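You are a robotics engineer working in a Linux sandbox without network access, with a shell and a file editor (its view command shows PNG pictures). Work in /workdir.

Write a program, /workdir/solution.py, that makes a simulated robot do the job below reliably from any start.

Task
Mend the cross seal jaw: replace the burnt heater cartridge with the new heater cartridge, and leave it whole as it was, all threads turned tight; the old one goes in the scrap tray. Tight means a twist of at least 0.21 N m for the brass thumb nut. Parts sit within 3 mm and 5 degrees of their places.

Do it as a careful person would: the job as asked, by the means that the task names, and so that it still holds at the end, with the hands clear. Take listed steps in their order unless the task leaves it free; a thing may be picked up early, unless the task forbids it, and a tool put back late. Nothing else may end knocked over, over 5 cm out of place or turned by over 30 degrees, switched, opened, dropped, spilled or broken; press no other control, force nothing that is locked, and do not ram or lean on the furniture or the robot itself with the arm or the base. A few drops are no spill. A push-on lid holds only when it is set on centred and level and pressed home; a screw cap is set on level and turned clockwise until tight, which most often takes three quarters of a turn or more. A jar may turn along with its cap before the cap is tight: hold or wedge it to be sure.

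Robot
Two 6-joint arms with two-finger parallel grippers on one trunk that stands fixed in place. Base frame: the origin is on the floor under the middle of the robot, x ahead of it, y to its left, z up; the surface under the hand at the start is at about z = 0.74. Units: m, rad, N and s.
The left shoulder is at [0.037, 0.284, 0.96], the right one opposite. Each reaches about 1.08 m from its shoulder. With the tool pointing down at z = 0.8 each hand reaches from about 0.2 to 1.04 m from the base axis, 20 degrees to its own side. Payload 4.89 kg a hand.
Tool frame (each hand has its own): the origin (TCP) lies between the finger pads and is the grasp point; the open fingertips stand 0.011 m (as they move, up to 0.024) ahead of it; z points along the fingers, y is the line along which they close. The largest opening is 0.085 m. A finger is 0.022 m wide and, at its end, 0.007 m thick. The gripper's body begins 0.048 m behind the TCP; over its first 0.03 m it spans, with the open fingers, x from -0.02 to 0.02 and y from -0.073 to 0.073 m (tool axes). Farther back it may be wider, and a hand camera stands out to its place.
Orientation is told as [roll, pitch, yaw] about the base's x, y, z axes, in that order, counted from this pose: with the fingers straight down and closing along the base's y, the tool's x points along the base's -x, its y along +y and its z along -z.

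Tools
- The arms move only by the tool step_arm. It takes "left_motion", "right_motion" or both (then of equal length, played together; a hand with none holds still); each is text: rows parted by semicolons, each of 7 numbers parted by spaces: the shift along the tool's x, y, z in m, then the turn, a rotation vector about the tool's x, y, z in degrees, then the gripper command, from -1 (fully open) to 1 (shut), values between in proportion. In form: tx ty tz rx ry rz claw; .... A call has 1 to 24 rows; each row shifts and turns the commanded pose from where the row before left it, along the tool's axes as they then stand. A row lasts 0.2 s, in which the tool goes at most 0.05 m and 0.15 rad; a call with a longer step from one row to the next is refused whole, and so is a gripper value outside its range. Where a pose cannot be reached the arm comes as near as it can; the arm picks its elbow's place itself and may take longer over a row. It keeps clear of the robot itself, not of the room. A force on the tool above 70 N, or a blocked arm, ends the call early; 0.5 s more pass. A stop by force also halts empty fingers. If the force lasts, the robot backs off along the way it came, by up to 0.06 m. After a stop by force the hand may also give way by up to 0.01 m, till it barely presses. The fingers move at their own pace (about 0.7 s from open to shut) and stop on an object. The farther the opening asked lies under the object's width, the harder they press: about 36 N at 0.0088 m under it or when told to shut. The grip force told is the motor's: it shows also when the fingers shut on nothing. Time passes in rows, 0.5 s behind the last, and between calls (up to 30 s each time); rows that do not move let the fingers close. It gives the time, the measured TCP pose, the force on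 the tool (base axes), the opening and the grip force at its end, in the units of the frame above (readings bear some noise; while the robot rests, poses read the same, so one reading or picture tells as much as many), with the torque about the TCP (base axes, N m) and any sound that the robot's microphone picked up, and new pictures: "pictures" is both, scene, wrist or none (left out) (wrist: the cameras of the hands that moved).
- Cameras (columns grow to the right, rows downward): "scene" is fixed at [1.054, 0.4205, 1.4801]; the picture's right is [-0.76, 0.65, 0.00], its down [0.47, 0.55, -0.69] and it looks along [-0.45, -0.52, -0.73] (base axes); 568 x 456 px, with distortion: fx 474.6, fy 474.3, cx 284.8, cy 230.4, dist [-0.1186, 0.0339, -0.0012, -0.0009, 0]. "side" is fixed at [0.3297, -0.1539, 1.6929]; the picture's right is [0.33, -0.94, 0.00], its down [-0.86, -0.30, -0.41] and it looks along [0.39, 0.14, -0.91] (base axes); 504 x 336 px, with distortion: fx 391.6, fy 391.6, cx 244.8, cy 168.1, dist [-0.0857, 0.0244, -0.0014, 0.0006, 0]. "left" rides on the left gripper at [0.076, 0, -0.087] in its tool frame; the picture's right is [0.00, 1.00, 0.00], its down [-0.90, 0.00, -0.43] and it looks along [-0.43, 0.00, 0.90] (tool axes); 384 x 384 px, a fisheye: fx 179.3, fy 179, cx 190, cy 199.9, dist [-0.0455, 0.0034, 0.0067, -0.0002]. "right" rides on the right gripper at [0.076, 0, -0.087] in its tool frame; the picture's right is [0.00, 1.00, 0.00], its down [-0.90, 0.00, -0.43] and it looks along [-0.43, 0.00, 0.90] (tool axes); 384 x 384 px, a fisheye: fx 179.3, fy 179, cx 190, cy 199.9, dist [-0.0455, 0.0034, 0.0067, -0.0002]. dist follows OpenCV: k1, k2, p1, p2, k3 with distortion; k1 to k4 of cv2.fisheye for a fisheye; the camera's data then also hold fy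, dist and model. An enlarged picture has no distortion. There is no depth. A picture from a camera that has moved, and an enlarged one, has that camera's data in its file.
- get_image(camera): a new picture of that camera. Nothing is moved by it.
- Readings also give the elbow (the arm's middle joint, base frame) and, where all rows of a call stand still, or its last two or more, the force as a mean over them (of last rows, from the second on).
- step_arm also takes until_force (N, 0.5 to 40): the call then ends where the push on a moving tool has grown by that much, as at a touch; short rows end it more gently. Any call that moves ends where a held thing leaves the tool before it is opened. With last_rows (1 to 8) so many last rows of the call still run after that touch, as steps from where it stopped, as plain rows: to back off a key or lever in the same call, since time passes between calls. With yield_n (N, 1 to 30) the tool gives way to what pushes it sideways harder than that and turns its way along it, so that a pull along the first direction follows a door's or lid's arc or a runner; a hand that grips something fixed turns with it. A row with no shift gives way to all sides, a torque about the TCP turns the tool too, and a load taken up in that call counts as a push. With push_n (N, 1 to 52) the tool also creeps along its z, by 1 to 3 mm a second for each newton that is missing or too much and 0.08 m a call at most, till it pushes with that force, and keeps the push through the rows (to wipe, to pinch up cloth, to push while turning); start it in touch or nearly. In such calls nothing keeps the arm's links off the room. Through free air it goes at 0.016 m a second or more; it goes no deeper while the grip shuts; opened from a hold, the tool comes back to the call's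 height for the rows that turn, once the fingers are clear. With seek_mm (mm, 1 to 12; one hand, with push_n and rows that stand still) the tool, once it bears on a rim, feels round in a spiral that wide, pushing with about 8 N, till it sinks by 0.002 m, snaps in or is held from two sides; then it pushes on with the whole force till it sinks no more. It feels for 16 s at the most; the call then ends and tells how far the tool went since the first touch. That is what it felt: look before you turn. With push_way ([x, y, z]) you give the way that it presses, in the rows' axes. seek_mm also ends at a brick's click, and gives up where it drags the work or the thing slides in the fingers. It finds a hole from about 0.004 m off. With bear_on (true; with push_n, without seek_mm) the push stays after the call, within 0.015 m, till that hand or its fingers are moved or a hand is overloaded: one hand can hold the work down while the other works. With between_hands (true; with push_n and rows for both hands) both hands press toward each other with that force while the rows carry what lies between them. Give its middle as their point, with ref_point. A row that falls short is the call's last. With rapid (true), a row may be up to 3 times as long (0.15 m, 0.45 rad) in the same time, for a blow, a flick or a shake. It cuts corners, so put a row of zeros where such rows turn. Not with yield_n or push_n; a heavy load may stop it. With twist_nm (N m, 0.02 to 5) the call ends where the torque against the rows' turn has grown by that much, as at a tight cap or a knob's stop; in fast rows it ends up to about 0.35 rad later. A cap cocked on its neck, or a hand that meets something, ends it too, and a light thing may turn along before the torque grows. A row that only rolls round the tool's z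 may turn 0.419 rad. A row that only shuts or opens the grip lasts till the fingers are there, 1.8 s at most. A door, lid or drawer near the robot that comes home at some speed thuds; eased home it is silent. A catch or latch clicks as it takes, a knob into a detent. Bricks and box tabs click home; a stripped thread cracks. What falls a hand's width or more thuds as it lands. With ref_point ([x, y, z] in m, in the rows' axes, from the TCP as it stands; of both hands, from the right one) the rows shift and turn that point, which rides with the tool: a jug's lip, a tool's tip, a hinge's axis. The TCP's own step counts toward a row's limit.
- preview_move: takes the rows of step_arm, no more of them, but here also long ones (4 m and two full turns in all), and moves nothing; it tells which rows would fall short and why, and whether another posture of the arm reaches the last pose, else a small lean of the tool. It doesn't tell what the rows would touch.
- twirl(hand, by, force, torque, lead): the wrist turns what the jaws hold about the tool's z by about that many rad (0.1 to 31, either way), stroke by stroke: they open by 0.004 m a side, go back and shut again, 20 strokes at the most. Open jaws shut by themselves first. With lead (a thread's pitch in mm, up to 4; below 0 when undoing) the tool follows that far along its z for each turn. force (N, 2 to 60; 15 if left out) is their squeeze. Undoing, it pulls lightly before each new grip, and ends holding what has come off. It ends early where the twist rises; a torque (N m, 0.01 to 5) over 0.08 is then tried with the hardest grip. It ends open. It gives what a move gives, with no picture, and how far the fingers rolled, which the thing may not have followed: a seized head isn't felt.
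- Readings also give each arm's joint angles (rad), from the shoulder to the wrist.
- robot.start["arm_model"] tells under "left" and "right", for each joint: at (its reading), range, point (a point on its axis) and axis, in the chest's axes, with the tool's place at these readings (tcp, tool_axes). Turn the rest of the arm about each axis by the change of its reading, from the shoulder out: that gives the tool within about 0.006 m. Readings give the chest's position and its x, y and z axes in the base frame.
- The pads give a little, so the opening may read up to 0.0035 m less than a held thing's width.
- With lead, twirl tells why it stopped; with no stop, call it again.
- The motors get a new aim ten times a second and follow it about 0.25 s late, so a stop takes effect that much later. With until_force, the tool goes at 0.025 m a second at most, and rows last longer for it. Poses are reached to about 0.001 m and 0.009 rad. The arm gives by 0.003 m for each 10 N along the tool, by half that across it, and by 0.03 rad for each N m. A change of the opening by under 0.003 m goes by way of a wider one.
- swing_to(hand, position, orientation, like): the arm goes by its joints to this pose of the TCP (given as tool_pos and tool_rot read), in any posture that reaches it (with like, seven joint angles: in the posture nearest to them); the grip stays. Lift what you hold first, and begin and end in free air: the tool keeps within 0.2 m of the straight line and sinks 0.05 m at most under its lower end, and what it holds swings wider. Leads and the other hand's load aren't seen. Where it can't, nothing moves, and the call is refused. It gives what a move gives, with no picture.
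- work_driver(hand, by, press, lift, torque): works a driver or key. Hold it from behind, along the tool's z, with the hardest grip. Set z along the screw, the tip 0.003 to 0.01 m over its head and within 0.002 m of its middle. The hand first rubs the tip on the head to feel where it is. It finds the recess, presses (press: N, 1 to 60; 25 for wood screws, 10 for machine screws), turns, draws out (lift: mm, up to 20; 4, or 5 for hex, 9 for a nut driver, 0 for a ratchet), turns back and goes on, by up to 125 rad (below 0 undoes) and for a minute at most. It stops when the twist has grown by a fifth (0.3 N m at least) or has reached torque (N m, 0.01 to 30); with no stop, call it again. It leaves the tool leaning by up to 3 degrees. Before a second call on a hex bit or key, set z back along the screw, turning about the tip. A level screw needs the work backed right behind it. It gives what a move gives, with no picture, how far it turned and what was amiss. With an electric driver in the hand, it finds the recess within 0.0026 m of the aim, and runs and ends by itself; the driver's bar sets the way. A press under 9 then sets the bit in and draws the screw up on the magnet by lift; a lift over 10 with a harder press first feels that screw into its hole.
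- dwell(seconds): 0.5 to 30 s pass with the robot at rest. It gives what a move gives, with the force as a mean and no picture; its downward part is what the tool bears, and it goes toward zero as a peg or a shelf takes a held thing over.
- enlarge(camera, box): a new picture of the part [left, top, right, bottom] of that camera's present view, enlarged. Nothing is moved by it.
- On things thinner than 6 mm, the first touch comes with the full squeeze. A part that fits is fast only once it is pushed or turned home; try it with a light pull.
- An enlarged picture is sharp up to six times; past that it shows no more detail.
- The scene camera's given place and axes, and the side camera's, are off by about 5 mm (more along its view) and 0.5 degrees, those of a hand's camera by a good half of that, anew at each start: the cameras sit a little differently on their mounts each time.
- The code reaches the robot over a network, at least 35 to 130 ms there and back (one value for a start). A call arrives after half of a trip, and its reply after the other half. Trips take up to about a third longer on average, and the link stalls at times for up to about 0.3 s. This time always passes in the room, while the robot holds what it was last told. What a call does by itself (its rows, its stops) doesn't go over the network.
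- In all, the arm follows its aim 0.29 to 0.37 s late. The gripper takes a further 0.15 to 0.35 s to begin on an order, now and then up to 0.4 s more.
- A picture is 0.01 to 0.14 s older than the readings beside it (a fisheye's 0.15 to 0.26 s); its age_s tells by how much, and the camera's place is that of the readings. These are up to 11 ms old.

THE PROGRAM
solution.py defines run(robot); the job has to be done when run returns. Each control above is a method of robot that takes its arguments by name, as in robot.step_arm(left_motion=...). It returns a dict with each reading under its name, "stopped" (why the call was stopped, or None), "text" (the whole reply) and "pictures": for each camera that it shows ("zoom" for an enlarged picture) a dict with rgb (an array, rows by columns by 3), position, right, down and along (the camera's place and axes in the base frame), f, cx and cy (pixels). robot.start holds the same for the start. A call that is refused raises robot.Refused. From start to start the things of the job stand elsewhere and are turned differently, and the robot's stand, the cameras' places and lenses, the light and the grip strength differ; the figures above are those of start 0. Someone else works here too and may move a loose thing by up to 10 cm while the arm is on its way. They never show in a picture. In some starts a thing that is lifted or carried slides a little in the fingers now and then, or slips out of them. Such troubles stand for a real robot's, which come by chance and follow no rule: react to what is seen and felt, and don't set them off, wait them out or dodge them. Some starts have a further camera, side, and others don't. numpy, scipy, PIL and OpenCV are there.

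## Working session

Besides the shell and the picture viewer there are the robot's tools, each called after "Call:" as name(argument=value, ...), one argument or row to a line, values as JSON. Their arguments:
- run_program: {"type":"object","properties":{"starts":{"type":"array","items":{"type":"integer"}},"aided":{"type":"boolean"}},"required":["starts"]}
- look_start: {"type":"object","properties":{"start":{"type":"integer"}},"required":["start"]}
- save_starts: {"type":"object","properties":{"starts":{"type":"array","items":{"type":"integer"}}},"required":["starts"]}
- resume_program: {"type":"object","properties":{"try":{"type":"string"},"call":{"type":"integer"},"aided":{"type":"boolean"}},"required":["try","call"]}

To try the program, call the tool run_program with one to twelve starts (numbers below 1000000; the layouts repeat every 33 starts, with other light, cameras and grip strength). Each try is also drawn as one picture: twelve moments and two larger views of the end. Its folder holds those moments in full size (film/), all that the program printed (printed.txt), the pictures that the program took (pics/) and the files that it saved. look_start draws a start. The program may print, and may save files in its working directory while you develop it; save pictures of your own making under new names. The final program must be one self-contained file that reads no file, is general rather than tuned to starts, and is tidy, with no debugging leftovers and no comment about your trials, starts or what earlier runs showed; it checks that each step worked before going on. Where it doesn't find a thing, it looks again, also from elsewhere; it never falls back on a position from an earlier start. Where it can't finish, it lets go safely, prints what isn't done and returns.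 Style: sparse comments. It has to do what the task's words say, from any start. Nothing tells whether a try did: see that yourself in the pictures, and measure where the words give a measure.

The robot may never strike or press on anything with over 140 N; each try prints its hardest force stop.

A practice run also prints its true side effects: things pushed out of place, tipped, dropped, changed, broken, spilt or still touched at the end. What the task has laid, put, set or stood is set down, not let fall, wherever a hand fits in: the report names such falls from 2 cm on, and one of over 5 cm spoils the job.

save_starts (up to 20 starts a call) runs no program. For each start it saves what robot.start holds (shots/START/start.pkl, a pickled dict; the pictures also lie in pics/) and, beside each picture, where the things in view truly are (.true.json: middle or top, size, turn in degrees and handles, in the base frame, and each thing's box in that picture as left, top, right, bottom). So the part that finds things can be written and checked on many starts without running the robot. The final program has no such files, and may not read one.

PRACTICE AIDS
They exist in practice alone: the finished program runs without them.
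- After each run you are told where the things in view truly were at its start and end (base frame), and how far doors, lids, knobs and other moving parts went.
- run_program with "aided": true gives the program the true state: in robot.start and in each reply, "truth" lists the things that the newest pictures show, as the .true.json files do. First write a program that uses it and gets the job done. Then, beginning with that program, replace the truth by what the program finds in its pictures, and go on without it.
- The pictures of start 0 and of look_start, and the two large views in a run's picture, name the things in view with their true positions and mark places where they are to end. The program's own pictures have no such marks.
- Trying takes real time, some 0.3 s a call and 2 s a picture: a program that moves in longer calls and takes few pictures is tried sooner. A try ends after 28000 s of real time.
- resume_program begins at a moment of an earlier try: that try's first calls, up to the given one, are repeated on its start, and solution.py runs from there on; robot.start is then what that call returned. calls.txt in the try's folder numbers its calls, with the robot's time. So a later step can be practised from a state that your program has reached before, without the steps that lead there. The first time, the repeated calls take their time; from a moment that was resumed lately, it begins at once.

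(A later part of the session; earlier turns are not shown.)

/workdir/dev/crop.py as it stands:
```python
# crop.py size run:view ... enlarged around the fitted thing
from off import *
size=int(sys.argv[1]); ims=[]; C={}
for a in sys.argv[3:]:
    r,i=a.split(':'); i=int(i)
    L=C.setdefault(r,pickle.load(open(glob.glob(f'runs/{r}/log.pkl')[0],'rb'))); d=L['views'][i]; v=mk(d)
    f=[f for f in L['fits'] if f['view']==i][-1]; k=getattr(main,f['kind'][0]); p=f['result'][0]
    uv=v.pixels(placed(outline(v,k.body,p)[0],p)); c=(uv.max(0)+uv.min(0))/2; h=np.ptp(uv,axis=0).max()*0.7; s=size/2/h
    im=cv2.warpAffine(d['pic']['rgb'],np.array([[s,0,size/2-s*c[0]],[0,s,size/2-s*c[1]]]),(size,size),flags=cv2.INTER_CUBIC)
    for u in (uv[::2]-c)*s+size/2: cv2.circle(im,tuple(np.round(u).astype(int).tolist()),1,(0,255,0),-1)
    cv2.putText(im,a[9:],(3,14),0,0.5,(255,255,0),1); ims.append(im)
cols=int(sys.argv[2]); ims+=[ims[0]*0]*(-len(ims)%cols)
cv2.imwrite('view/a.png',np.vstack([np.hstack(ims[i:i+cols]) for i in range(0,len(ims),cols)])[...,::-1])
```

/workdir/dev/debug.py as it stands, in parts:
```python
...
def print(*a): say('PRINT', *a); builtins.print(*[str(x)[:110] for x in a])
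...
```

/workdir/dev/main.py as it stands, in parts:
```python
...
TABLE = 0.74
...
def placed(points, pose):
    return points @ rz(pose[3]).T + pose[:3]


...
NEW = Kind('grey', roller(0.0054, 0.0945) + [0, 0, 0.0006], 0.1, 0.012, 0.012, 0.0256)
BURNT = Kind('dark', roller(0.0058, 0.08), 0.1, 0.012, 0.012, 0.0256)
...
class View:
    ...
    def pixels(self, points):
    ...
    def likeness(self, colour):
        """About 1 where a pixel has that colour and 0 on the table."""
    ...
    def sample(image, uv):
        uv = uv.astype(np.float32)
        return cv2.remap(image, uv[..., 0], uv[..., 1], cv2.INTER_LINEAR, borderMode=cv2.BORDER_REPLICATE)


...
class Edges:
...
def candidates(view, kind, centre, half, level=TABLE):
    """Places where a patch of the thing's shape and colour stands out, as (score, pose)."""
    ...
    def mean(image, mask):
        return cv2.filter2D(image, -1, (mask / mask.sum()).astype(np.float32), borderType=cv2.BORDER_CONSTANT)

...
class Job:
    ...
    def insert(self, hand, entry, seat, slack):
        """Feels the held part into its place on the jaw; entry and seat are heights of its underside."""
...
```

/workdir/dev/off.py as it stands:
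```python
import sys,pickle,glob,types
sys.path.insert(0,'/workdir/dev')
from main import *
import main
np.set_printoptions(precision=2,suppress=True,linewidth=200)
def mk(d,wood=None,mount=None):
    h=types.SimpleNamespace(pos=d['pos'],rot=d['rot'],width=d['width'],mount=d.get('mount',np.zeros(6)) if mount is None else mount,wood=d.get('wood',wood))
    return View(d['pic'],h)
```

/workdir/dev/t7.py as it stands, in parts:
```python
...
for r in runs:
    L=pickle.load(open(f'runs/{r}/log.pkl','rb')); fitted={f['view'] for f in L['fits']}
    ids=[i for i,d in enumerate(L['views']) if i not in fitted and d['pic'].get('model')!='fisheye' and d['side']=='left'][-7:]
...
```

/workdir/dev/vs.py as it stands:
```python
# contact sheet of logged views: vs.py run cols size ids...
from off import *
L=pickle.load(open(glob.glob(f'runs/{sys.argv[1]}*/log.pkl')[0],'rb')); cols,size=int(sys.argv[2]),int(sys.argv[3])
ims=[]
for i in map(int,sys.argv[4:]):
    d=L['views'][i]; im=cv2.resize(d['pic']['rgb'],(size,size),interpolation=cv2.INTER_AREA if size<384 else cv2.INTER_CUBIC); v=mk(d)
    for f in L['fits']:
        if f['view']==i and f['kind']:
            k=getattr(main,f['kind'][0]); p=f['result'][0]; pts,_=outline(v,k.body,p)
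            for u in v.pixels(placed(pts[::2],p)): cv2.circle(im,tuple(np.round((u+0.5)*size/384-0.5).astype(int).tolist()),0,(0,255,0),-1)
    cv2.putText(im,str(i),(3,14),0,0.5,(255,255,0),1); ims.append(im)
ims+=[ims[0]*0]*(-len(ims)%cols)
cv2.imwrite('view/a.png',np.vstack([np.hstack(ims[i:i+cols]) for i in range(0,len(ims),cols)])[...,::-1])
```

```bash
cd /workdir; for s in 991 993 994 997 999 1002 1003 1005 1006 1009 1011 1014; do echo "## $s"; grep -E "SLID|MOVED|STOP|PRINT|SOUND|REJ|felt|nudged|sink False" runs/026_start$s/log.txt | grep -v "PRINT Done" | grep -v -E "hand at [67][0-9] mm" | cut -c1-150 | uniq -s 7 | head -22; done
```

```text
## 991
## 993
 417.2    MOVED new heater cartridge [582. 231. 746.] -167.0 -> [656. 200. 747.] -167.0 tilt 172 hand at 91 mm step_arm
 423.5 PRINT the fingers missed the new cartridge; trying again
 429.1  see v23 new cartridge (0.582 0.232 13) q 0.00 moved 0.0 err [64.6 48.3] 0.1 tilt 172 REJECTED
## 994
 375.9  see v20 burnt cartridge (0.681 0.132 66) q 0.00 moved 1.1 err [-1.8 -0.3] -0.7 tilt 0 REJECTED
 386.1  see v22 burnt cartridge (0.677 0.122 66) q 0.00 moved 5.2 err [ 8.3 -0.6] -0.6 tilt 0 REJECTED
 393.0  see v23 burnt cartridge (0.421 0.074 89) q 0.00 moved 10.3 err [-27.1 263.9] 22.5 tilt 0 REJECTED
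 405.0  see v25 burnt cartridge (0.886 -0.090 141) q 0.00 moved 12.5 err [-295.9  -57.7] 74.8 tilt 0 REJECTED
 409.2  see v26 burnt cartridge (0.941 -0.133 141) q 0.00 moved 2.7 err [-369.9  -22. ] 74.2 tilt 0 REJECTED
 418.8  see v28 burnt cartridge (0.878 0.149 155) q 0.20 moved 5.2 err [-172.9   98.1] 88.2 tilt 0 REJECTED
 431.9  see v30 burnt cartridge (0.793 -0.166 141) q 0.22 moved 5.5 err [-282.5 -144.2] 74.4 tilt 0 REJECTED
 439.7  see v31 burnt cartridge (0.419 -0.254 89) q 0.00 moved 4.5 err [383.3 261.8] 22.3 tilt 0 REJECTED
 452.3  see v33 burnt cartridge (0.795 -0.096 56) q 0.00 moved 2.8 err [  90.4 -236.5] -10.5 tilt 0 REJECTED
 466.4  see v35 burnt cartridge (0.419 -0.327 89) q 0.00 moved 2.0 err [457.1 260.8] 22.3 tilt 0 REJECTED
 493.1  felt burnt cartridge [680.2 129.2 740.2  66. ] {'name': 'burnt heater cartridge', 'centre': [0.68, 0.13, 0.746], 'size': [0.1, 0.012, 0.012], 
 511.2    STOP stopped in row 10 (right hand): the held thing left the tool; the commanded pose is now the measured one
 512.5 PRINT the burnt cartridge slipped out of the fingers; trying again
 520.0  see v38 burnt cartridge (0.684 0.130 66) q 0.00 moved 3.1 err [-1.6 -0.1] 0.1 tilt 4 REJECTED
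 529.8  see v40 burnt cartridge (0.684 0.130 66) q 0.00 moved 2.7 err [-1.5 -0.1] 0.2 tilt 4 REJECTED
 536.2  see v41 burnt cartridge (0.421 0.065 89) q 0.18 moved 6.9 err [-21.2 269.1] 23.5 tilt 4 REJECTED
 548.2  see v43 burnt cartridge (0.882 -0.086 141) q 0.00 moved 5.3 err [-287.2  -58. ] 75.1 tilt 4 REJECTED
 552.6  see v44 burnt cartridge (0.946 -0.141 150) q 0.00 moved 11.4 err [-371.4  -63.9] 84.9 tilt 4 REJECTED
 561.6  see v46 burnt cartridge (0.877 0.149 157) q 0.20 moved 4.4 err [-169.5   97. ] -88.2 tilt 4 REJECTED
 574.4  see v48 burnt cartridge (0.795 -0.168 140) q 0.22 moved 5.5 err [-282.5 -144.8] 74.9 tilt 4 REJECTED
 580.6  see v49 burnt cartridge (0.814 -0.078 50) q 0.18 moved 9.0 err [  65.4 -236.2] -15.5 tilt 4 REJECTED
 592.3  see v51 burnt cartridge (0.789 -0.104 56) q 0.00 moved 11.3 err [ 101.6 -235.2] -9.2 tilt 4 REJECTED
## 997
 587.5    MOVED ceramic bush [882.  62. 852.] -83.0 -> [868. 199. 798.] -83.0 tilt 0 hand at 156 mm step_arm
 588.5    MOVED ceramic bush [883.  63. 852.] -83.0 -> [868. 199. 798.] -83.0 tilt 0 hand at 155 mm step_arm
 589.7    MOVED ceramic bush [882.  62. 848.] -83.0 -> [868. 199. 798.] -83.0 tilt 0 hand at 150 mm step_arm
 590.6    MOVED ceramic bush [883.  62. 837.] -83.0 -> [868. 199. 798.] -83.0 tilt 0 hand at 149 mm step_arm
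 591.6    MOVED ceramic bush [883.  64. 836.] -83.0 -> [868. 199. 798.] -83.0 tilt 0 hand at 149 mm step_arm
 593.7    MOVED ceramic bush [884.  63. 836.] -83.0 -> [868. 199. 798.] -83.0 tilt 0 hand at 141 mm step_arm
 595.1    MOVED ceramic bush [884.  63. 809.] -83.0 -> [868. 199. 798.] -83.0 tilt 0 hand at 141 mm step_arm
 596.0    MOVED ceramic bush [884.  63. 807.] -83.0 -> [868. 199. 798.] -83.0 tilt 0 hand at 141 mm step_arm
 597.5    MOVED ceramic bush [884.  63. 807.] -83.0 -> [868. 199. 798.] -83.0 tilt 0 hand at 139 mm step_arm
 598.9    MOVED ceramic bush [883.  63. 798.] -83.0 -> [868. 199. 798.] -83.0 tilt 0 hand at 139 mm step_arm
 602.8    MOVED ceramic bush [883.  63. 798.] -83.0 -> [868. 199. 798.] -83.0 tilt 0 hand at 155 mm step_arm
 605.9    MOVED ceramic bush [883.  63. 798.] -83.0 -> [868. 199. 798.] -83.0 tilt 0 hand at 156 mm step_arm
 608.7    MOVED ceramic bush [883.  63. 798.] -83.0 -> [868. 199. 798.] -83.0 tilt 0 hand at 124 mm step_arm
 608.7    MOVED ceramic bush [868. 199. 798.] -83.0 -> [883.  63. 798.] -83.0 tilt 0 hand at 248 mm step_arm
 609.8    MOVED ceramic bush [883.  63. 798.] -83.0 -> [868. 199. 798.] -83.0 tilt 0 hand at 124 mm step_arm
 609.8    MOVED ceramic bush [868. 199. 798.] -83.0 -> [883.  63. 798.] -83.0 tilt 0 hand at 247 mm step_arm
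 611.3    MOVED ceramic bush [883.  63. 798.] -83.0 -> [868. 199. 798.] -83.0 tilt 0 hand at 124 mm step_arm
 611.3    MOVED ceramic bush [868. 199. 798.] -83.0 -> [883.  63. 798.] -83.0 tilt 0 hand at 248 mm step_arm
 612.3    MOVED ceramic bush [883.  63. 798.] -83.0 -> [868. 199. 798.] -83.0 tilt 0 hand at 124 mm step_arm
 612.3    MOVED ceramic bush [868. 199. 798.] -83.0 -> [883.  63. 798.] -83.0 tilt 0 hand at 247 mm step_arm
 613.8    MOVED ceramic bush [883.  63. 798.] -83.0 -> [868. 199. 798.] -83.0 tilt 0 hand at 102 mm step_arm
 613.8    MOVED ceramic bush [868. 199. 798.] -83.0 -> [883.  63. 798.] -83.0 tilt 0 hand at 239 mm step_arm
## 999
  58.0  see v13 new cartridge (0.414 -0.072 -90) q 0.25 moved 8.1 err [-308.9 -580.4] -61.1 tilt 0 REJECTED
  66.8  see v15 new cartridge (0.420 -0.547 123) q 0.00 moved 54.8 err [ 449.3 -948.9] -27.8 tilt 0 REJECTED
  75.8  see v16 new cartridge (0.364 0.357 0) q 0.00 moved 14.1 err [506.  -45.3] 29.0 tilt 0 REJECTED
  87.5  see v18 new cartridge (0.419 0.047 -89) q 0.00 moved 3.3 err [-352.7 -452.1] -61.0 tilt 0 REJECTED
  96.4  see v19 new cartridge (0.871 0.400 -30) q 0.00 moved 3.4 err [-1.6 -0.7] -1.9 tilt 0 REJECTED
 106.6  see v21 new cartridge (0.944 -0.069 -93) q 0.00 moved 11.3 err [-474.9  -26.9] -64.3 tilt 0 REJECTED
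 112.0  see v22 new cartridge (0.761 0.240 -50) q 0.00 moved 4.6 err [ -66.8 -182.6] -21.9 tilt 0 REJECTED
 124.6  see v24 new cartridge (0.419 -0.083 -89) q 0.00 moved 4.0 err [-378.4 -542.3] -60.2 tilt 0 REJECTED
 128.9  see v25 new cartridge (0.420 -0.027 -89) q 0.00 moved 4.5 err [-470.8 -405.7] -60.7 tilt 0 REJECTED
 142.6  see v27 new cartridge (0.955 0.107 -93) q 0.00 moved 1.6 err [-294.7   83.6] -64.4 tilt 0 REJECTED
 147.0  see v28 new cartridge (0.827 0.105 -63) q 0.30 moved 3.4 err [-253.4 -159.2] -34.8 tilt 0 REJECTED
 159.2  see v30 new cartridge (0.420 -0.136 -89) q 0.25 moved 10.8 err [-536.5 -451.1] -60.4 tilt 0 REJECTED
 165.4  see v31 new cartridge (0.828 0.145 -70) q 0.00 moved 9.4 err [-200.6 -163.6] -41.7 tilt 0 REJECTED
 191.9  felt new cartridge [ 413.6 -582.3  822.5    0. ] {'name': 'new heater cartridge', 'centre': [0.87, 0.401, 0.746], 'size': [0.1, 0.012, 0.012],
 215.6 PRINT the fingers missed the thumb nut; trying again
 500.3    STOP stopped in row 10 (left hand): the held thing left the tool; the commanded pose is now the measured one
 502.0 PRINT the crimp bar slipped out of the fingers; trying again
 520.2    STOP stopped in row 10 (left hand): the held thing left the tool; the commanded pose is now the measured one
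 521.7 PRINT the crimp bar slipped out of the fingers; trying again
 568.3    MOVED burnt heater cartridge [723. 145. 793.] -77.0 -> [663.  23. 747.] -70.0 tilt 76 hand at 81 mm step_arm
 570.0    MOVED burnt heater cartridge [663.  23. 747.] -70.0 -> [657.  21. 747.] -70.0 tilt 16 hand at 81 mm step_arm
 570.0 PRINT the burnt cartridge slipped out of the fingers; trying again
## 1002
 601.7  sink False dz 5.8 F [ 0.6 -0.1  0.2] in hand [ 0.5 -0.  17. ] tilt 0
## 1003
  56.5  see v12 new cartridge (0.861 0.225 -57) q 0.00 moved 5.4 err [-1.  -4.6] 12.0 tilt 0 REJECTED
 582.9    MOVED ceramic bush [809.  64. 851.] -56.0 -> [704.  32. 798.] -56.0 tilt 0 hand at 154 mm step_arm
## 1005
 404.2    MOVED burnt heater cartridge [ 904. -202.  751.] -90.0 -> [ 898. -202.  751.] -90.0 tilt 14 hand at 117 mm step_arm
## 1006
 560.3    MOVED ceramic bush [603. 234. 748.] -65.0 -> [556. 168. 748.] -61.0 tilt 1 hand at 94 mm step_arm
 562.3    MOVED ceramic bush [556. 168. 748.] -61.0 -> [549. 159. 748.] -58.0 tilt 0 hand at 95 mm step_arm
 567.6 PRINT the fingers missed the ceramic bush; trying again
 572.9  see v27 ceramic bush (0.603 0.234 -64) q 0.00 moved 0.0 err [45.  81.4] 0.0 tilt 0 REJECTED
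 826.0  sink False dz 5.7 F [-0.   0.1 -0.3] in hand [-0.2 -0.1 16.8] tilt 1
## 1009
 353.3    SLID crimp bar [-0.5 -0.3 18.8] -> [-0.1  0.2 23.4] tilt 0 w 0.0341
 562.2  sink False dz 30.0 F [-0.2  0.1  0.7] in hand [-0.4  0.2 19.3] tilt 0
 571.6  sink False dz 30.1 F [-0.1  0.1  0.2] in hand [ 0.5 -0.3 19.4] tilt 0
## 1011
 423.9    MOVED new heater cartridge [911. 105. 746.] 137.0 -> [943. 166. 747.] 172.0 tilt 165 hand at 81 mm step_arm
 430.4 PRINT the fingers missed the new cartridge; trying again
 435.6  see v23 new cartridge (0.913 0.105 -42) q 0.00 moved 0.0 err [-18.6 -65.2] -34.6 tilt 165 REJECTED
 454.7 PRINT the new cartridge could not be taken; trying again
 542.7 PRINT Stopped: it went wrong again and again. Not done: fit the new cartridge; fit the crimp bar; fit the ceramic bush; fit the ceramic bush; f
## 1014
 349.7    SLID crimp bar [-1.5 -0.  18.8] -> [-1.3 -0.1 21.7] tilt 1 w 0.034
 567.9    MOVED ceramic bush [789. 258. 852.] -12.0 -> [768. 157. 798.] -12.0 tilt 0 hand at 153 mm step_arm
 620.0 PRINT the thumb nut did not take the thread; trying again
 641.2    MOVED spare jaw block [835. 144. 780.] -12.0 -> [829. 145. 793.] -12.0 tilt 7 hand at 91 mm step_arm
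 641.2    MOVED new heater cartridge [834. 143. 779.] 168.0 -> [828. 145. 791.] 168.0 tilt 7 hand at 92 mm step_arm
 641.2    MOVED ribbed crimp bar [836. 144. 784.] -12.0 -> [830. 145. 797.] -12.0 tilt 7 hand at 89 mm step_arm
 641.2    MOVED ceramic bush [768. 157. 798.] -12.0 -> [765. 158. 819.] -12.0 tilt 7 hand at 41 mm step_arm
 641.2    MOVED ceramic bush [901. 130. 798.] -12.0 -> [897. 130. 802.] -12.0 tilt 7 hand at 144 mm step_arm
 644.3    MOVED spare jaw block [829. 144. 793.] -12.0 -> [823. 147. 780.] -13.0 tilt 0 hand at 130 mm step_arm
 644.3    MOVED new heater cartridge [828. 144. 791.] 168.0 -> [823. 146. 779.] 167.0 tilt 4 hand at 131 mm step_arm
 644.3    MOVED ribbed crimp bar [830. 145. 797.] -12.0 -> [823. 147. 784.] -13.0 tilt 0 hand at 127 mm step_arm
 644.3    MOVED ceramic bush [765. 157. 819.] -12.0 -> [756. 162. 798.] -15.0 tilt 0 hand at 82 mm step_arm
 644.3    MOVED ceramic bush [897. 130. 802.] -12.0 -> [889. 133. 798.] -10.0 tilt 0 hand at 173 mm step_arm
 644.3    STOP stopped in row 3 (left hand): the held thing left the tool; the commanded pose is now the measured one
 645.8 PRINT the thumb nut slipped out of the fingers
 647.5  see v33 thumb nut (0.741 0.172 -68) q 0.07 moved 4.2 err [ 15.2 -11.4] 0.0 tilt 0 REJECTED
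 654.1  see v35 thumb nut (0.778 0.159 0) q 0.23 moved 4.2 err [-20.5  -2.6] 0.0 tilt 0 REJECTED
 666.6  see v39 thumb nut (0.783 0.217 0) q 0.14 moved 3.7 err [-25.9  55.4] 0.0 tilt 0 REJECTED
 673.3  see v41 thumb nut (0.770 0.097 0) q 0.18 moved 11.5 err [-12.9 -65.4] 0.0 tilt 0 REJECTED
 680.0  see v43 thumb nut (0.817 0.162 0) q 0.00 moved 0.0 err [-60.   -0.4] 0.0 tilt 0 REJECTED
 684.1  felt thumb nut None {'name': 'brass thumb nut', 'centre': [0.757, 0.162, 0.821], 'size': [0.03, 0.03, 0.017], 'yaw': -25.0, 'tilt': 0, 'foot_t
 684.1 PRINT Stopped: the thumb nut was not found. Not done: fit the thumb nut; fit the thumb nut; put the jaw back where it stood.
```

```bash
cd /workdir && python dev/crop.py 330 4 026_start994:20 026_start994:38 026_start999:19 026_start1003:12; cp view/a.png view/b.png; python dev/vs.py 026_start999 4 330 2 3 12 14; python - <<'E'
import cv2,numpy as np
cv2.imwrite('/workdir/view/a.png',np.vstack([cv2.imread('/workdir/view/b.png'),cv2.imread('/workdir/view/a.png')]))
E
sed -n '/568.3/,$p' runs/026_start999/log.txt | cut -c1-220 | head -24; echo; awk '$1>590 && $1<646' runs/026_start1014/log.txt | cut -c1-140 | grep -v MOVED
```

```text
 568.3    MOVED burnt heater cartridge [723. 145. 793.] -77.0 -> [663.  23. 747.] -70.0 tilt 76 hand at 81 mm step_arm
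 570.0    MOVED burnt heater cartridge [663.  23. 747.] -70.0 -> [657.  21. 747.] -70.0 tilt 16 hand at 81 mm step_arm
 570.0 PRINT the burnt cartridge slipped out of the fingers; trying again
 583.4  see v43 burnt cartridge (0.670 -0.016 -69) q 0.00 moved 5.9 err [-38.9  -1.3] 0.1 tilt 16 REJECTED
 593.4  see v45 burnt cartridge (0.656 0.020 -69) q 0.99 moved 2.1 err [-1.1 -0.9] 0.1 tilt 16 
 595.2  see v46 burnt cartridge (0.657 0.020 -69) q 0.99 moved 0.1 err [-1.  -0.9] 0.1 tilt 16 
 605.4  shut right [656.2  19.9 765.9] 0.013 [0.  0.  0.4]
 607.2  lifted burnt cartridge w 0.013 off [-0.2  0.  25.9] in hand [ 1.1 -0.1 19.6] tilt 16
 612.6  see v47 scrap tray (0.845 -0.202 89) q 0.89 moved 1.1 err [1.5 0.1] -0.2 tilt 0 
 621.5    MOVED burnt heater cartridge [ 838. -202.  750.] 90.0 -> [ 827. -202.  751.] 90.0 tilt 178 hand at 122 mm step_arm
 621.5  down True (0.845 -0.202)
 623.4  see v48 scrap tray (0.846 -0.202 89) q 0.94 moved 0.8 err [ 1.9 -0.5] -0.3 tilt 0 
 623.4 == put_on new cartridge
 628.1    STOP stopped in row 12 (right hand): the arm was blocked; the commanded pose is now the measured one
 628.1 PRINT the way of the right hand was blocked; trying again
 629.9    STOP stopped in row 2 (right hand): the arm was blocked (forearm on something outside); the commanded pose is now the measured one
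 629.9 PRINT the way of the right hand was blocked; trying again
 630.9    STOP stopped in row 3 (right hand): the arm was blocked; the commanded pose is now the measured one
 630.9 PRINT the way of the right hand was blocked; trying again
 632.7    STOP stopped in row 2 (right hand): the arm was blocked; the commanded pose is now the measured one
 632.7 PRINT the way of the right hand was blocked; trying again
 633.8    STOP stopped in row 3 (right hand): the arm was blocked; the commanded pose is now the measured one
 633.8 PRINT the way of the right hand was blocked; trying again
 635.5    STOP stopped in row 2 (right hand): the arm was blocked; the commanded pose is now the measured one

 596.7  shut left [668.6 189.1 765.5] 0.0289 [-0.1  0.1  0.2]
 598.4  lifted thumb nut w 0.0289 off [ 0.2  0.  25.5] in hand [-0.5  0.4 16.6] tilt 0
 602.3  see v32 jaw (0.834 0.144 -11) q 0.97 moved 0.1 err [ 0.5 -0.3] 0.2 tilt 0 
 613.5  sink True dz -0.1 F [0.2 2.1 3.8] in hand [-0.7 -0.3 17.6] tilt 0
 620.0  fast False
 620.0 PRINT the thumb nut did not take the thread; trying again
 644.3    STOP stopped in row 3 (left hand): the held thing left the tool; the commanded pose is now the measured one
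 645.8 PRINT the thumb nut slipped out of the fingers
```

View /workdir/view/a.png

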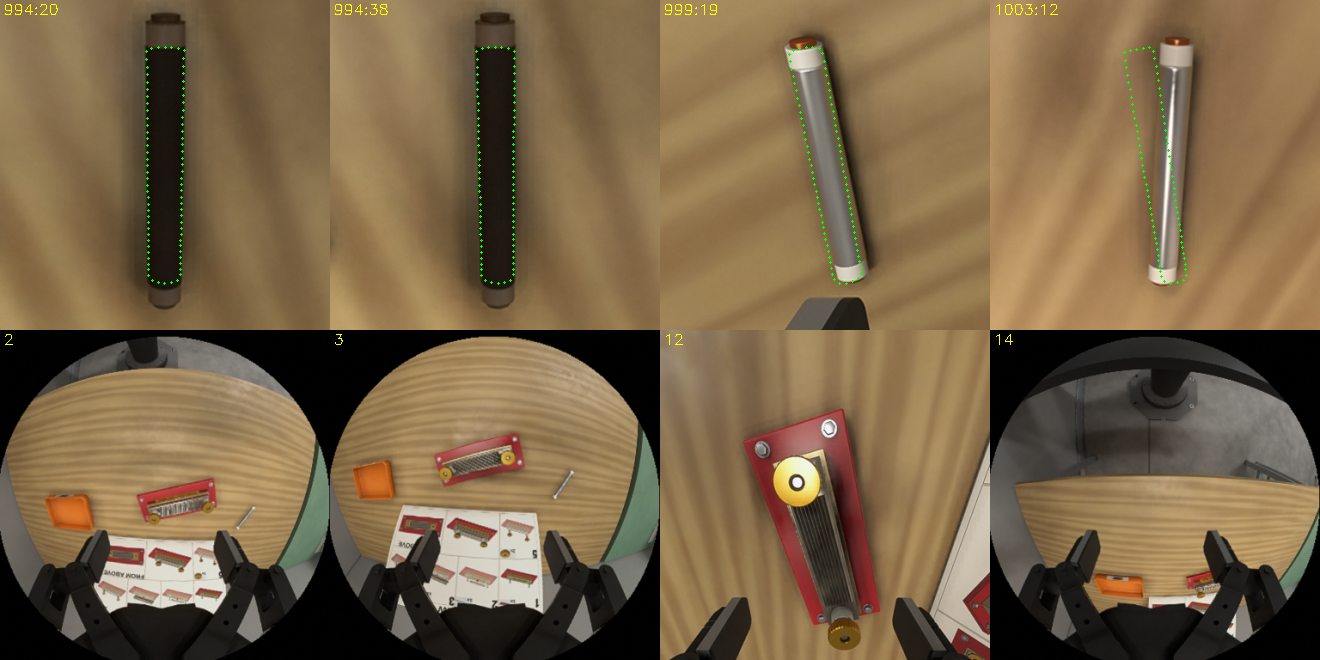

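```bash
cd /workdir && cat > dev/lk.py <<'E'
# lk.py size cols run:view:colour ...  picture beside its likeness
from off import *
size,cols=int(sys.argv[1]),int(sys.argv[2]); ims=[]
for a in sys.argv[3:]:
    r,i,c=a.split(':'); L=pickle.load(open(f'runs/{r}/log.pkl','rb')); v=mk(L['views'][int(i)])
    im=np.clip(v.likeness(c)*200+15,0,255).astype(np.uint8); im=cv2.resize(np.dstack([im]*3),(size,size),interpolation=cv2.INTER_AREA); cv2.putText(im,a[9:],(3,14),0,0.5,(255,255,0),1); ims.append(im)
ims+=[ims[0]*0]*(-len(ims)%cols)
cv2.imwrite('view/a.png',np.vstack([np.hstack(ims[i:i+cols]) for i in range(0,len(ims),cols)])[...,::-1])
E
python dev/lk.py 330 4 026_start999:2:grey 026_start999:19:grey 026_start1003:12:grey 026_start994:20:dark
python - <<'E'
import sys; sys.path.insert(0,'/workdir/dev')
from off import *
L=pickle.load(open('runs/026_start999/log.pkl','rb'))
for i in (2,3):
    v=mk(L['views'][i]); print(v.wood,[(round(float(s),2),p[[0,1,3]]) for s,p in sorted(candidates(v,NEW,v.pos,0.45),key=lambda c:-c[0])])
for r,i,k in (('026_start999',19,NEW),('026_start994',20,BURNT),('026_start1003',14,NEW)):
    L=pickle.load(open(f'runs/{r}/log.pkl','rb')); d=L['views'][i]; v=mk(d); t=[t for t in d['truth'] if ('new' if k is NEW else 'burnt') in t['name']][0]
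    p=np.r_[t['centre'][:2],TABLE,np.radians(t['yaw'])]
    for name,pts in (('across',np.c_[np.zeros(13),np.linspace(-.009,.009,13),np.full(13,.006)]),('along',np.c_[np.linspace(.034,.058,13),np.zeros(13),np.full(13,.009)])):
        uv=v.pixels(placed(pts,p))[None]; c=v.sample(v.rgb/v.wood,uv)[0]
        print(r,name,'bright',c.mean(1),'\n   grey',v.sample(v.likeness('grey'),uv)[0])
E
```

```text
[166. 137.  95.] [(0.28, array([ 0.41, -0.08, -1.26])), (0.26, array([ 0.83,  0.15, -1.05])), (0.24, array([ 0.97, -0.01, -1.15])), (0.22, array([0.97, 0.06, 0.1 ])), (0.22, array([0.98, 0.11, 0.94]))]
[162. 134.  92.] [(0.81, array([ 0.87,  0.4 , -0.52])), (0.47, array([ 0.95, -0.06, -1.47])), (0.35, array([ 0.95, -0.01,  1.47])), (0.32, array([ 0.96,  0.07, -1.57])), (0.26, array([0.97, 0.28, 1.47]))]
026_start999 across bright [0.83 0.81 0.78 0.88 1.03 1.06 1.08 1.03 0.85 0.76 0.71 0.18 0.34] 
   grey [-0.08 -0.06  0.28  0.94  1.2   1.2   1.2   1.2   1.09  0.46 -0.08 -0.2  -0.14]
026_start999 along bright [1.06 1.06 1.06 1.07 1.05 1.78 1.77 1.77 0.77 0.82 0.91 1.   0.26] 
   grey [ 1.18  1.19  1.19  1.2   1.2   1.2   1.2   1.2  -0.   -0.09 -0.09 -0.01 -0.2 ]
026_start994 across bright [0.76 0.66 0.4  0.19 0.21 0.22 0.23 0.23 0.22 0.19 0.21 0.64 0.68] 
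   grey [ 0.12  0.15  0.01 -0.17  0.18  0.28  0.25  0.11 -0.01 -0.2  -0.2   0.27  0.18]
026_start994 along bright [0.24 0.22 0.23 0.65 0.69 0.68 0.63 0.38 0.7  0.91 1.01 1.04 1.07] 
   grey [ 0.4   0.18  0.07  0.42  0.54  0.49  0.33 -0.19  0.35  0.41  0.31  0.26  0.26]
026_start1003 across bright [0.88 0.82 0.79 0.79 0.85 1.87 1.43 1.06 1.02 0.83 0.51 0.57 0.71] 
   grey [ 0.13  0.13 -0.12  0.41  1.09  1.2   1.2   1.19  1.09  0.55 -0.07  0.21  0.21]
026_start1003 along bright [1.24 1.22 1.21 1.2  1.16 1.91 1.91 1.91 0.82 1.   1.06 1.1  1.1 ] 
   grey [ 1.2   1.2   1.2   1.2   1.13  1.2   1.2   1.2  -0.2  -0.02 -0.    0.03  0.03]
```

View /workdir/view/a.png

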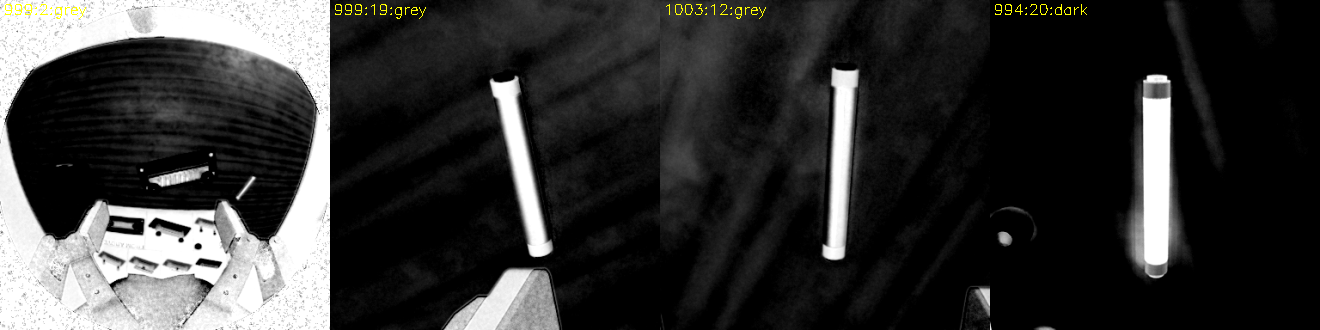

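```bash
cd /workdir && python - <<'E'
import sys; sys.path.insert(0,'/workdir/dev')
from off import *
L=pickle.load(open('runs/026_start999/log.pkl','rb'))
F={f['view']:f for f in L['fits']}
for i in list(range(12,24))+list(range(31,38)):
    d=L['views'][i]; print(i,d['t'],d['pos']*1000,np.degrees(np.arctan2(-d['rot'][0,1],d['rot'][1,1])).round(),np.degrees(np.arccos(-d['rot'][2,2])).round(1),F[i]['start']*[1000,1000,1000,57.3] if i in F else '')
E
awk '$1>165 && $1<235' runs/026_start999/log.txt | cut -c1-170
```

```text
12 53.2 [805.2 162.6 869.9] -91.0 0.3 
13 58.0 [406.2 -75.4 870.1] -72.0 0.2 [406.7  -76.4  740.   -72.01]
14 62.2 [406.  -75.4 999.7] -0.0 0.1 
15 66.8 [ 370.9 -309.4  915.5] -0.0 0.2 [ 373.5 -517.9  740.     0. ]
16 75.8 [393.9 499.  915.6] -0.0 0.1 [373.5 367.1 740.    0. ]
17 79.9 [ 720.2  248.7 1105.8] -0.0 0.1 
18 87.5 [436.9 175.4 916.4] -90.0 0.1 [417.7   43.7  740.   -90.01]
19 96.4 [887.3 530.5 916.6] -30.0 0.1 [867.7 398.7 740.  -30. ]
20 99.5 [ 837.7  332.5 1096.8] 0.0 0.2 
21 106.6 [874.4 116.2 915.3] -78.0 0.3 [955.2  -70.   740.   -78.01]
22 112.0 [784.5 370.3 915.8] -54.0 0.2 [765.2 237.5 740.  -54. ]
23 117.1 [ 740.5   53.3 1096.3] -0.0 0.1 
31 165.4 [853.5 283.1 915.1] -60.0 0.1 [835.7 151.1 740.  -60. ]
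32 171.2 [488.2 100.6 997.8] 35.0 0.0 
33 176.2 [ 506.1 -137.3  996.5] 27.0 0.1 
34 200.1 [809.8 362.9 915.9] -76.0 0.3 [807.39 163.78 740.   -76.16]
35 221.9 [791.9 233.2 868.4] -76.0 0.2 [807.56 164.32 740.   -76.21]
36 320.9 [824.1  98.2 869.3] -76.0 0.2 [807.41 164.06 740.   -76.19]
37 438.4 [790.2 229.1 868.5] -76.0 0.1 [807.15 164.05 740.   -76.27]
 165.4  see v31 new cartridge (0.828 0.145 -70) q 0.00 moved 9.4 err [-200.6 -163.6] -41.7 tilt 0 REJECTED
 191.9  tap 0.8345 None F [ 0.  -0.4 -0.1]
 191.9  felt new cartridge [ 413.6 -582.3  822.5    0. ] {'name': 'new heater cartridge', 'centre': [0.87, 0.401, 0.746], 'size': [0.1, 0.012, 0.012], 'yaw': -29.0, 'tilt
 191.9 == take_off thumb nut
 200.1  see v34 jaw (0.808 0.164 -76) q 0.98 moved 0.6 err [ 0.4 -0.3] -0.2 tilt 0 
 215.6 PRINT the fingers missed the thumb nut; trying again
 221.9  see v35 jaw (0.807 0.164 -76) q 0.98 moved 0.3 err [ 0.2 -0.6] -0.2 tilt 0 
```

View /workdir/runs/026_start999/film.png

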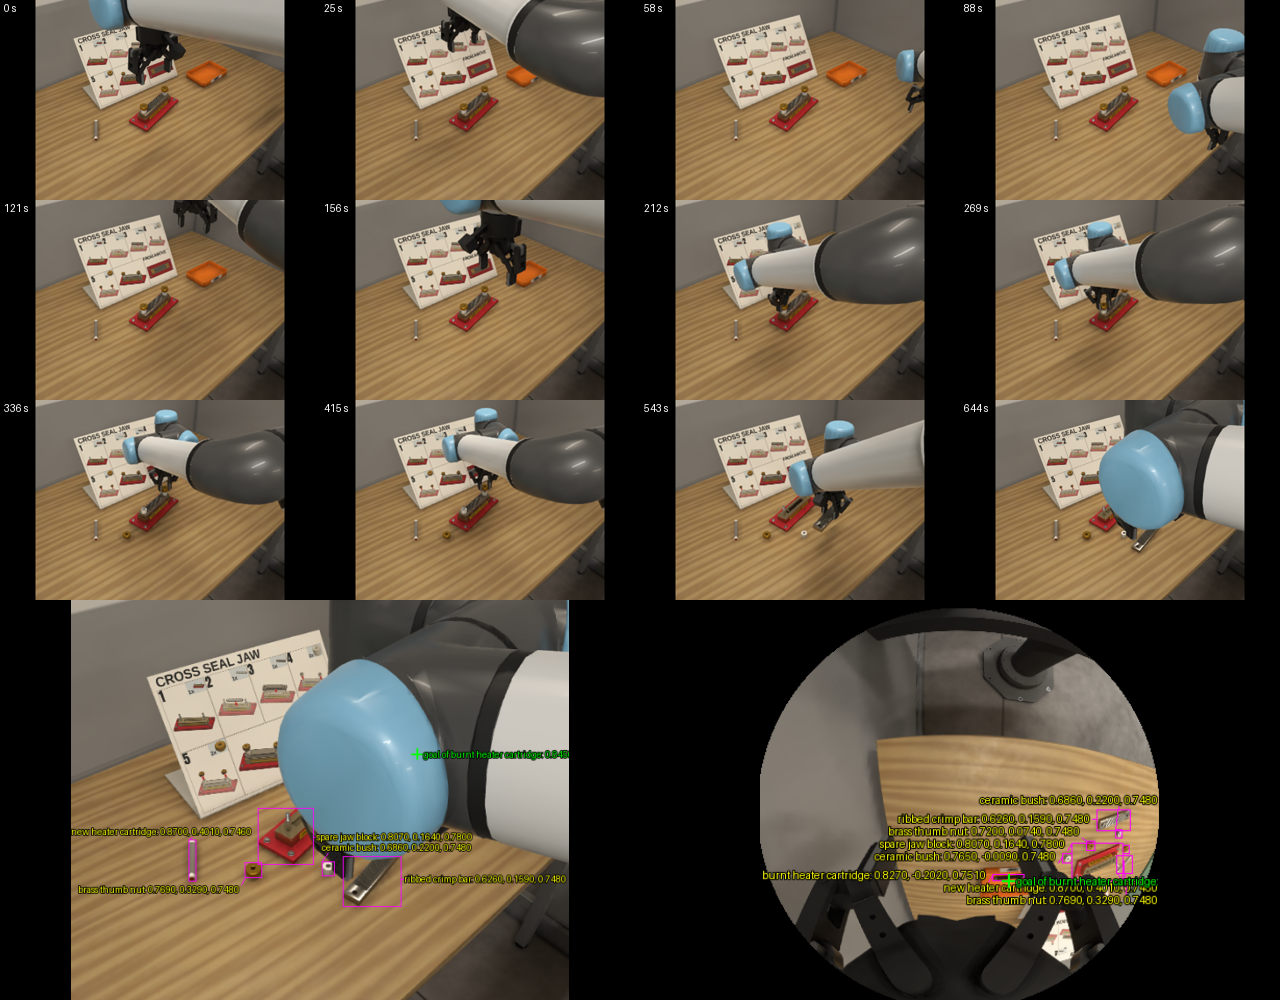

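```bash
cd /workdir && awk '$1>860 && $1<1130' runs/026_start994/log.txt | cut -c1-140 | grep -v MOVED | head -32; echo; grep -B4 -A6 "PRINT the thumb" runs/026_start997/log.txt | cut -c1-150; echo; awk '$1>535 && $1<590' runs/026_start1009/log.txt | cut -c1-140; grep -h " tap " runs/026*/log.txt | awk '{print $4}' | sort -n | tr '\n' ' '
```

```text
 870.5  tap 0.7841 +0.1 F [-0.2  0.5 -0.1]
 879.3  tap 0.7843 +0.3 F [0. 1. 0.]
 879.3 == put_on crimp bar
 881.8  see v78 crimp bar (0.755 0.326 66) q 0.97 moved 0.6 err [-0.9  0.1] -0.4 tilt 0 
 892.9  shut left [754.7 326.3 766.7] 0.0341 [ 0.  -0.2  0.1]
 894.6  lifted crimp bar w 0.0341 off [ 0.1 -0.  26.7] in hand [ 1.   0.1 17.8] tilt 0
 897.3  see v79 jaw (0.904 0.220 66) q 0.97 moved 0.2 err [-0.1  0.6] -0.4 tilt 0 
 909.1  sink True dz 0.2 F [ 1.1  2.7 -2.2] in hand [ 1.3 -0.  18.9] tilt 0
 921.8  tap 0.7930 -0.0 F [ 0.6 -0.1  0.3]
 921.8 == put_on ceramic bush
 924.3  see v80 ceramic bush (0.758 0.124 66) q 0.76 moved 0.7 err [0.1 0.7] 0.0 tilt 0 
 934.9  shut left [757.4 124.2 766.3] 0.0221 [ 0.   0.1 -0. ]
 936.7  lifted ceramic bush w 0.0221 off [-0.3 -0.  26.3] in hand [ 0.  -0.5 18.2] tilt 0
 939.0  see v81 jaw (0.904 0.220 66) q 0.99 moved 0.2 err [-0.3  0.5] -0.4 tilt 0 
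 948.0  sink True dz -0.0 F [-1.3 -0.7  3.7] in hand [-0.2 -0.5 18.3] tilt 0
 951.7 == put_on ceramic bush
 954.5  see v82 ceramic bush (0.880 0.395 66) q 0.89 moved 0.3 err [-0.2 -0. ] 0.0 tilt 0 
 965.0  shut left [879.2 394.1 765.3] 0.0219 [-0.2  0.1 -0.2]
 966.7  lifted ceramic bush w 0.0219 off [-1.2 -0.  25.3] in hand [-0.5 -0.3 17.6] tilt 0
 969.1  see v83 jaw (0.904 0.220 66) q 1.00 moved 0.5 err [-0.1  0.1] -0.4 tilt 0 
 980.4  sink True dz -0.2 F [-0.6  0.1  3.5] in hand [-0.7 -0.  17.1] tilt 0
 984.1 == put_on thumb nut
 986.7  see v84 thumb nut (0.780 0.200 68) q 1.00 moved 0.9 err [-0.3  0.3] 0.0 tilt 0 
 999.0  shut left [779.1 199.5 765.4] 0.0292 [-0.1 -0.   0.3]
1000.7  lifted thumb nut w 0.0292 off [-1.1 -0.  25.4] in hand [-1.3 -0.5 16.6] tilt 0
1002.8  see v85 jaw (0.904 0.221 66) q 0.99 moved 0.5 err [-0.3  0.5] -0.3 tilt 0 
1013.6  sink True dz -1.0 F [-0.8 -5.3  2.1] in hand [-0.4  0.4 16.6] tilt 0
1020.0  fast True
1101.8  tight z 0.8285
1114.3  tap 0.8230 -0.0 F [-0.3  0.5  0.3]
1114.3 == put_on thumb nut
1116.9  see v86 thumb nut (0.835 0.324 68) q 1.00 moved 0.4 err [-0.4  0.4] 0.0 tilt 0 

 621.2    MOVED brass thumb nut [854. 299. 749.] 27.0 -> [830. 308. 748.] 22.0 tilt 0 hand at 124 mm step_arm
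 621.2    STOP stopped in row 5 (left hand): the held thing left the tool; the commanded pose is now the measured one
 622.8    MOVED ceramic bush [883.  63. 798.] -83.0 -> [868. 199. 798.] -83.0 tilt 0 hand at 124 mm step_arm
 622.8    MOVED ceramic bush [868. 199. 798.] -83.0 -> [883.  63. 798.] -83.0 tilt 0 hand at 248 mm step_arm
 622.8 PRINT the thumb nut slipped out of the fingers; trying again
 624.5    MOVED ceramic bush [883.  63. 798.] -83.0 -> [868. 199. 798.] -83.0 tilt 0 hand at 124 mm step_arm
 624.5    MOVED ceramic bush [868. 199. 798.] -83.0 -> [883.  63. 798.] -83.0 tilt 0 hand at 249 mm step_arm
 624.5  see v31 thumb nut (0.847 0.307 68) q 0.05 moved 10.4 err [ -5.7 -16.4] 0.0 tilt 0 REJECTED
 626.3    MOVED ceramic bush [883.  63. 798.] -83.0 -> [868. 199. 798.] -83.0 tilt 0 hand at 124 mm step_arm
 626.3    MOVED ceramic bush [868. 199. 798.] -83.0 -> [883.  63. 798.] -83.0 tilt 0 hand at 249 mm step_arm
 628.6    MOVED ceramic bush [883.  63. 798.] -83.0 -> [868. 199. 798.] -83.0 tilt 0 hand at 226 mm step_arm

 538.4 == put_on ceramic bush
 540.5  see v28 ceramic bush (0.855 0.199 -45) q 0.97 moved 0.6 err [-0.6 -0.2] 0.0 tilt 0 
 549.5  shut left [855.3 199.5 767.3] 0.0221 [-0.3 -0.1  0.1]
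 551.2  lifted ceramic bush w 0.0221 off [ 0.2 -0.  27.3] in hand [ 0.5  0.3 18.6] tilt 0
 553.4  see v29 jaw (0.792 0.111 -45) q 0.92 moved 0.8 err [ 0.4 -1.8] 0.4 tilt 0 
 562.2  sink False dz 30.0 F [-0.2  0.1  0.7] in hand [-0.4  0.2 19.3] tilt 0
 571.6  sink False dz 30.1 F [-0.1  0.1  0.2] in hand [ 0.5 -0.3 19.4] tilt 0
 583.9  sink True dz -0.3 F [-0.3  1.1  4. ] in hand [-0.  -0.4 19. ] tilt 0
 587.5 == put_on thumb nut
-0.4 -0.3 -0.3 -0.3 -0.2 -0.2 -0.2 -0.2 -0.2 -0.2 -0.1 -0.1 -0.1 -0.1 -0.1 -0.1 -0.1 -0.1 -0.1 +0.1 +0.1 +0.1 +0.2 +0.2 +0.2 +0.3 +0.3 +0.3 +0.3 +0.3 +0.4 +0.4 +0.4 +0.4 +0.4 +0.4 +0.4 +0.6 -0.0 -0.0 -0.0 -0.0 -0.0 -0.0 -0.0 -0.0 -0.0 -0.0 None None None None 
```

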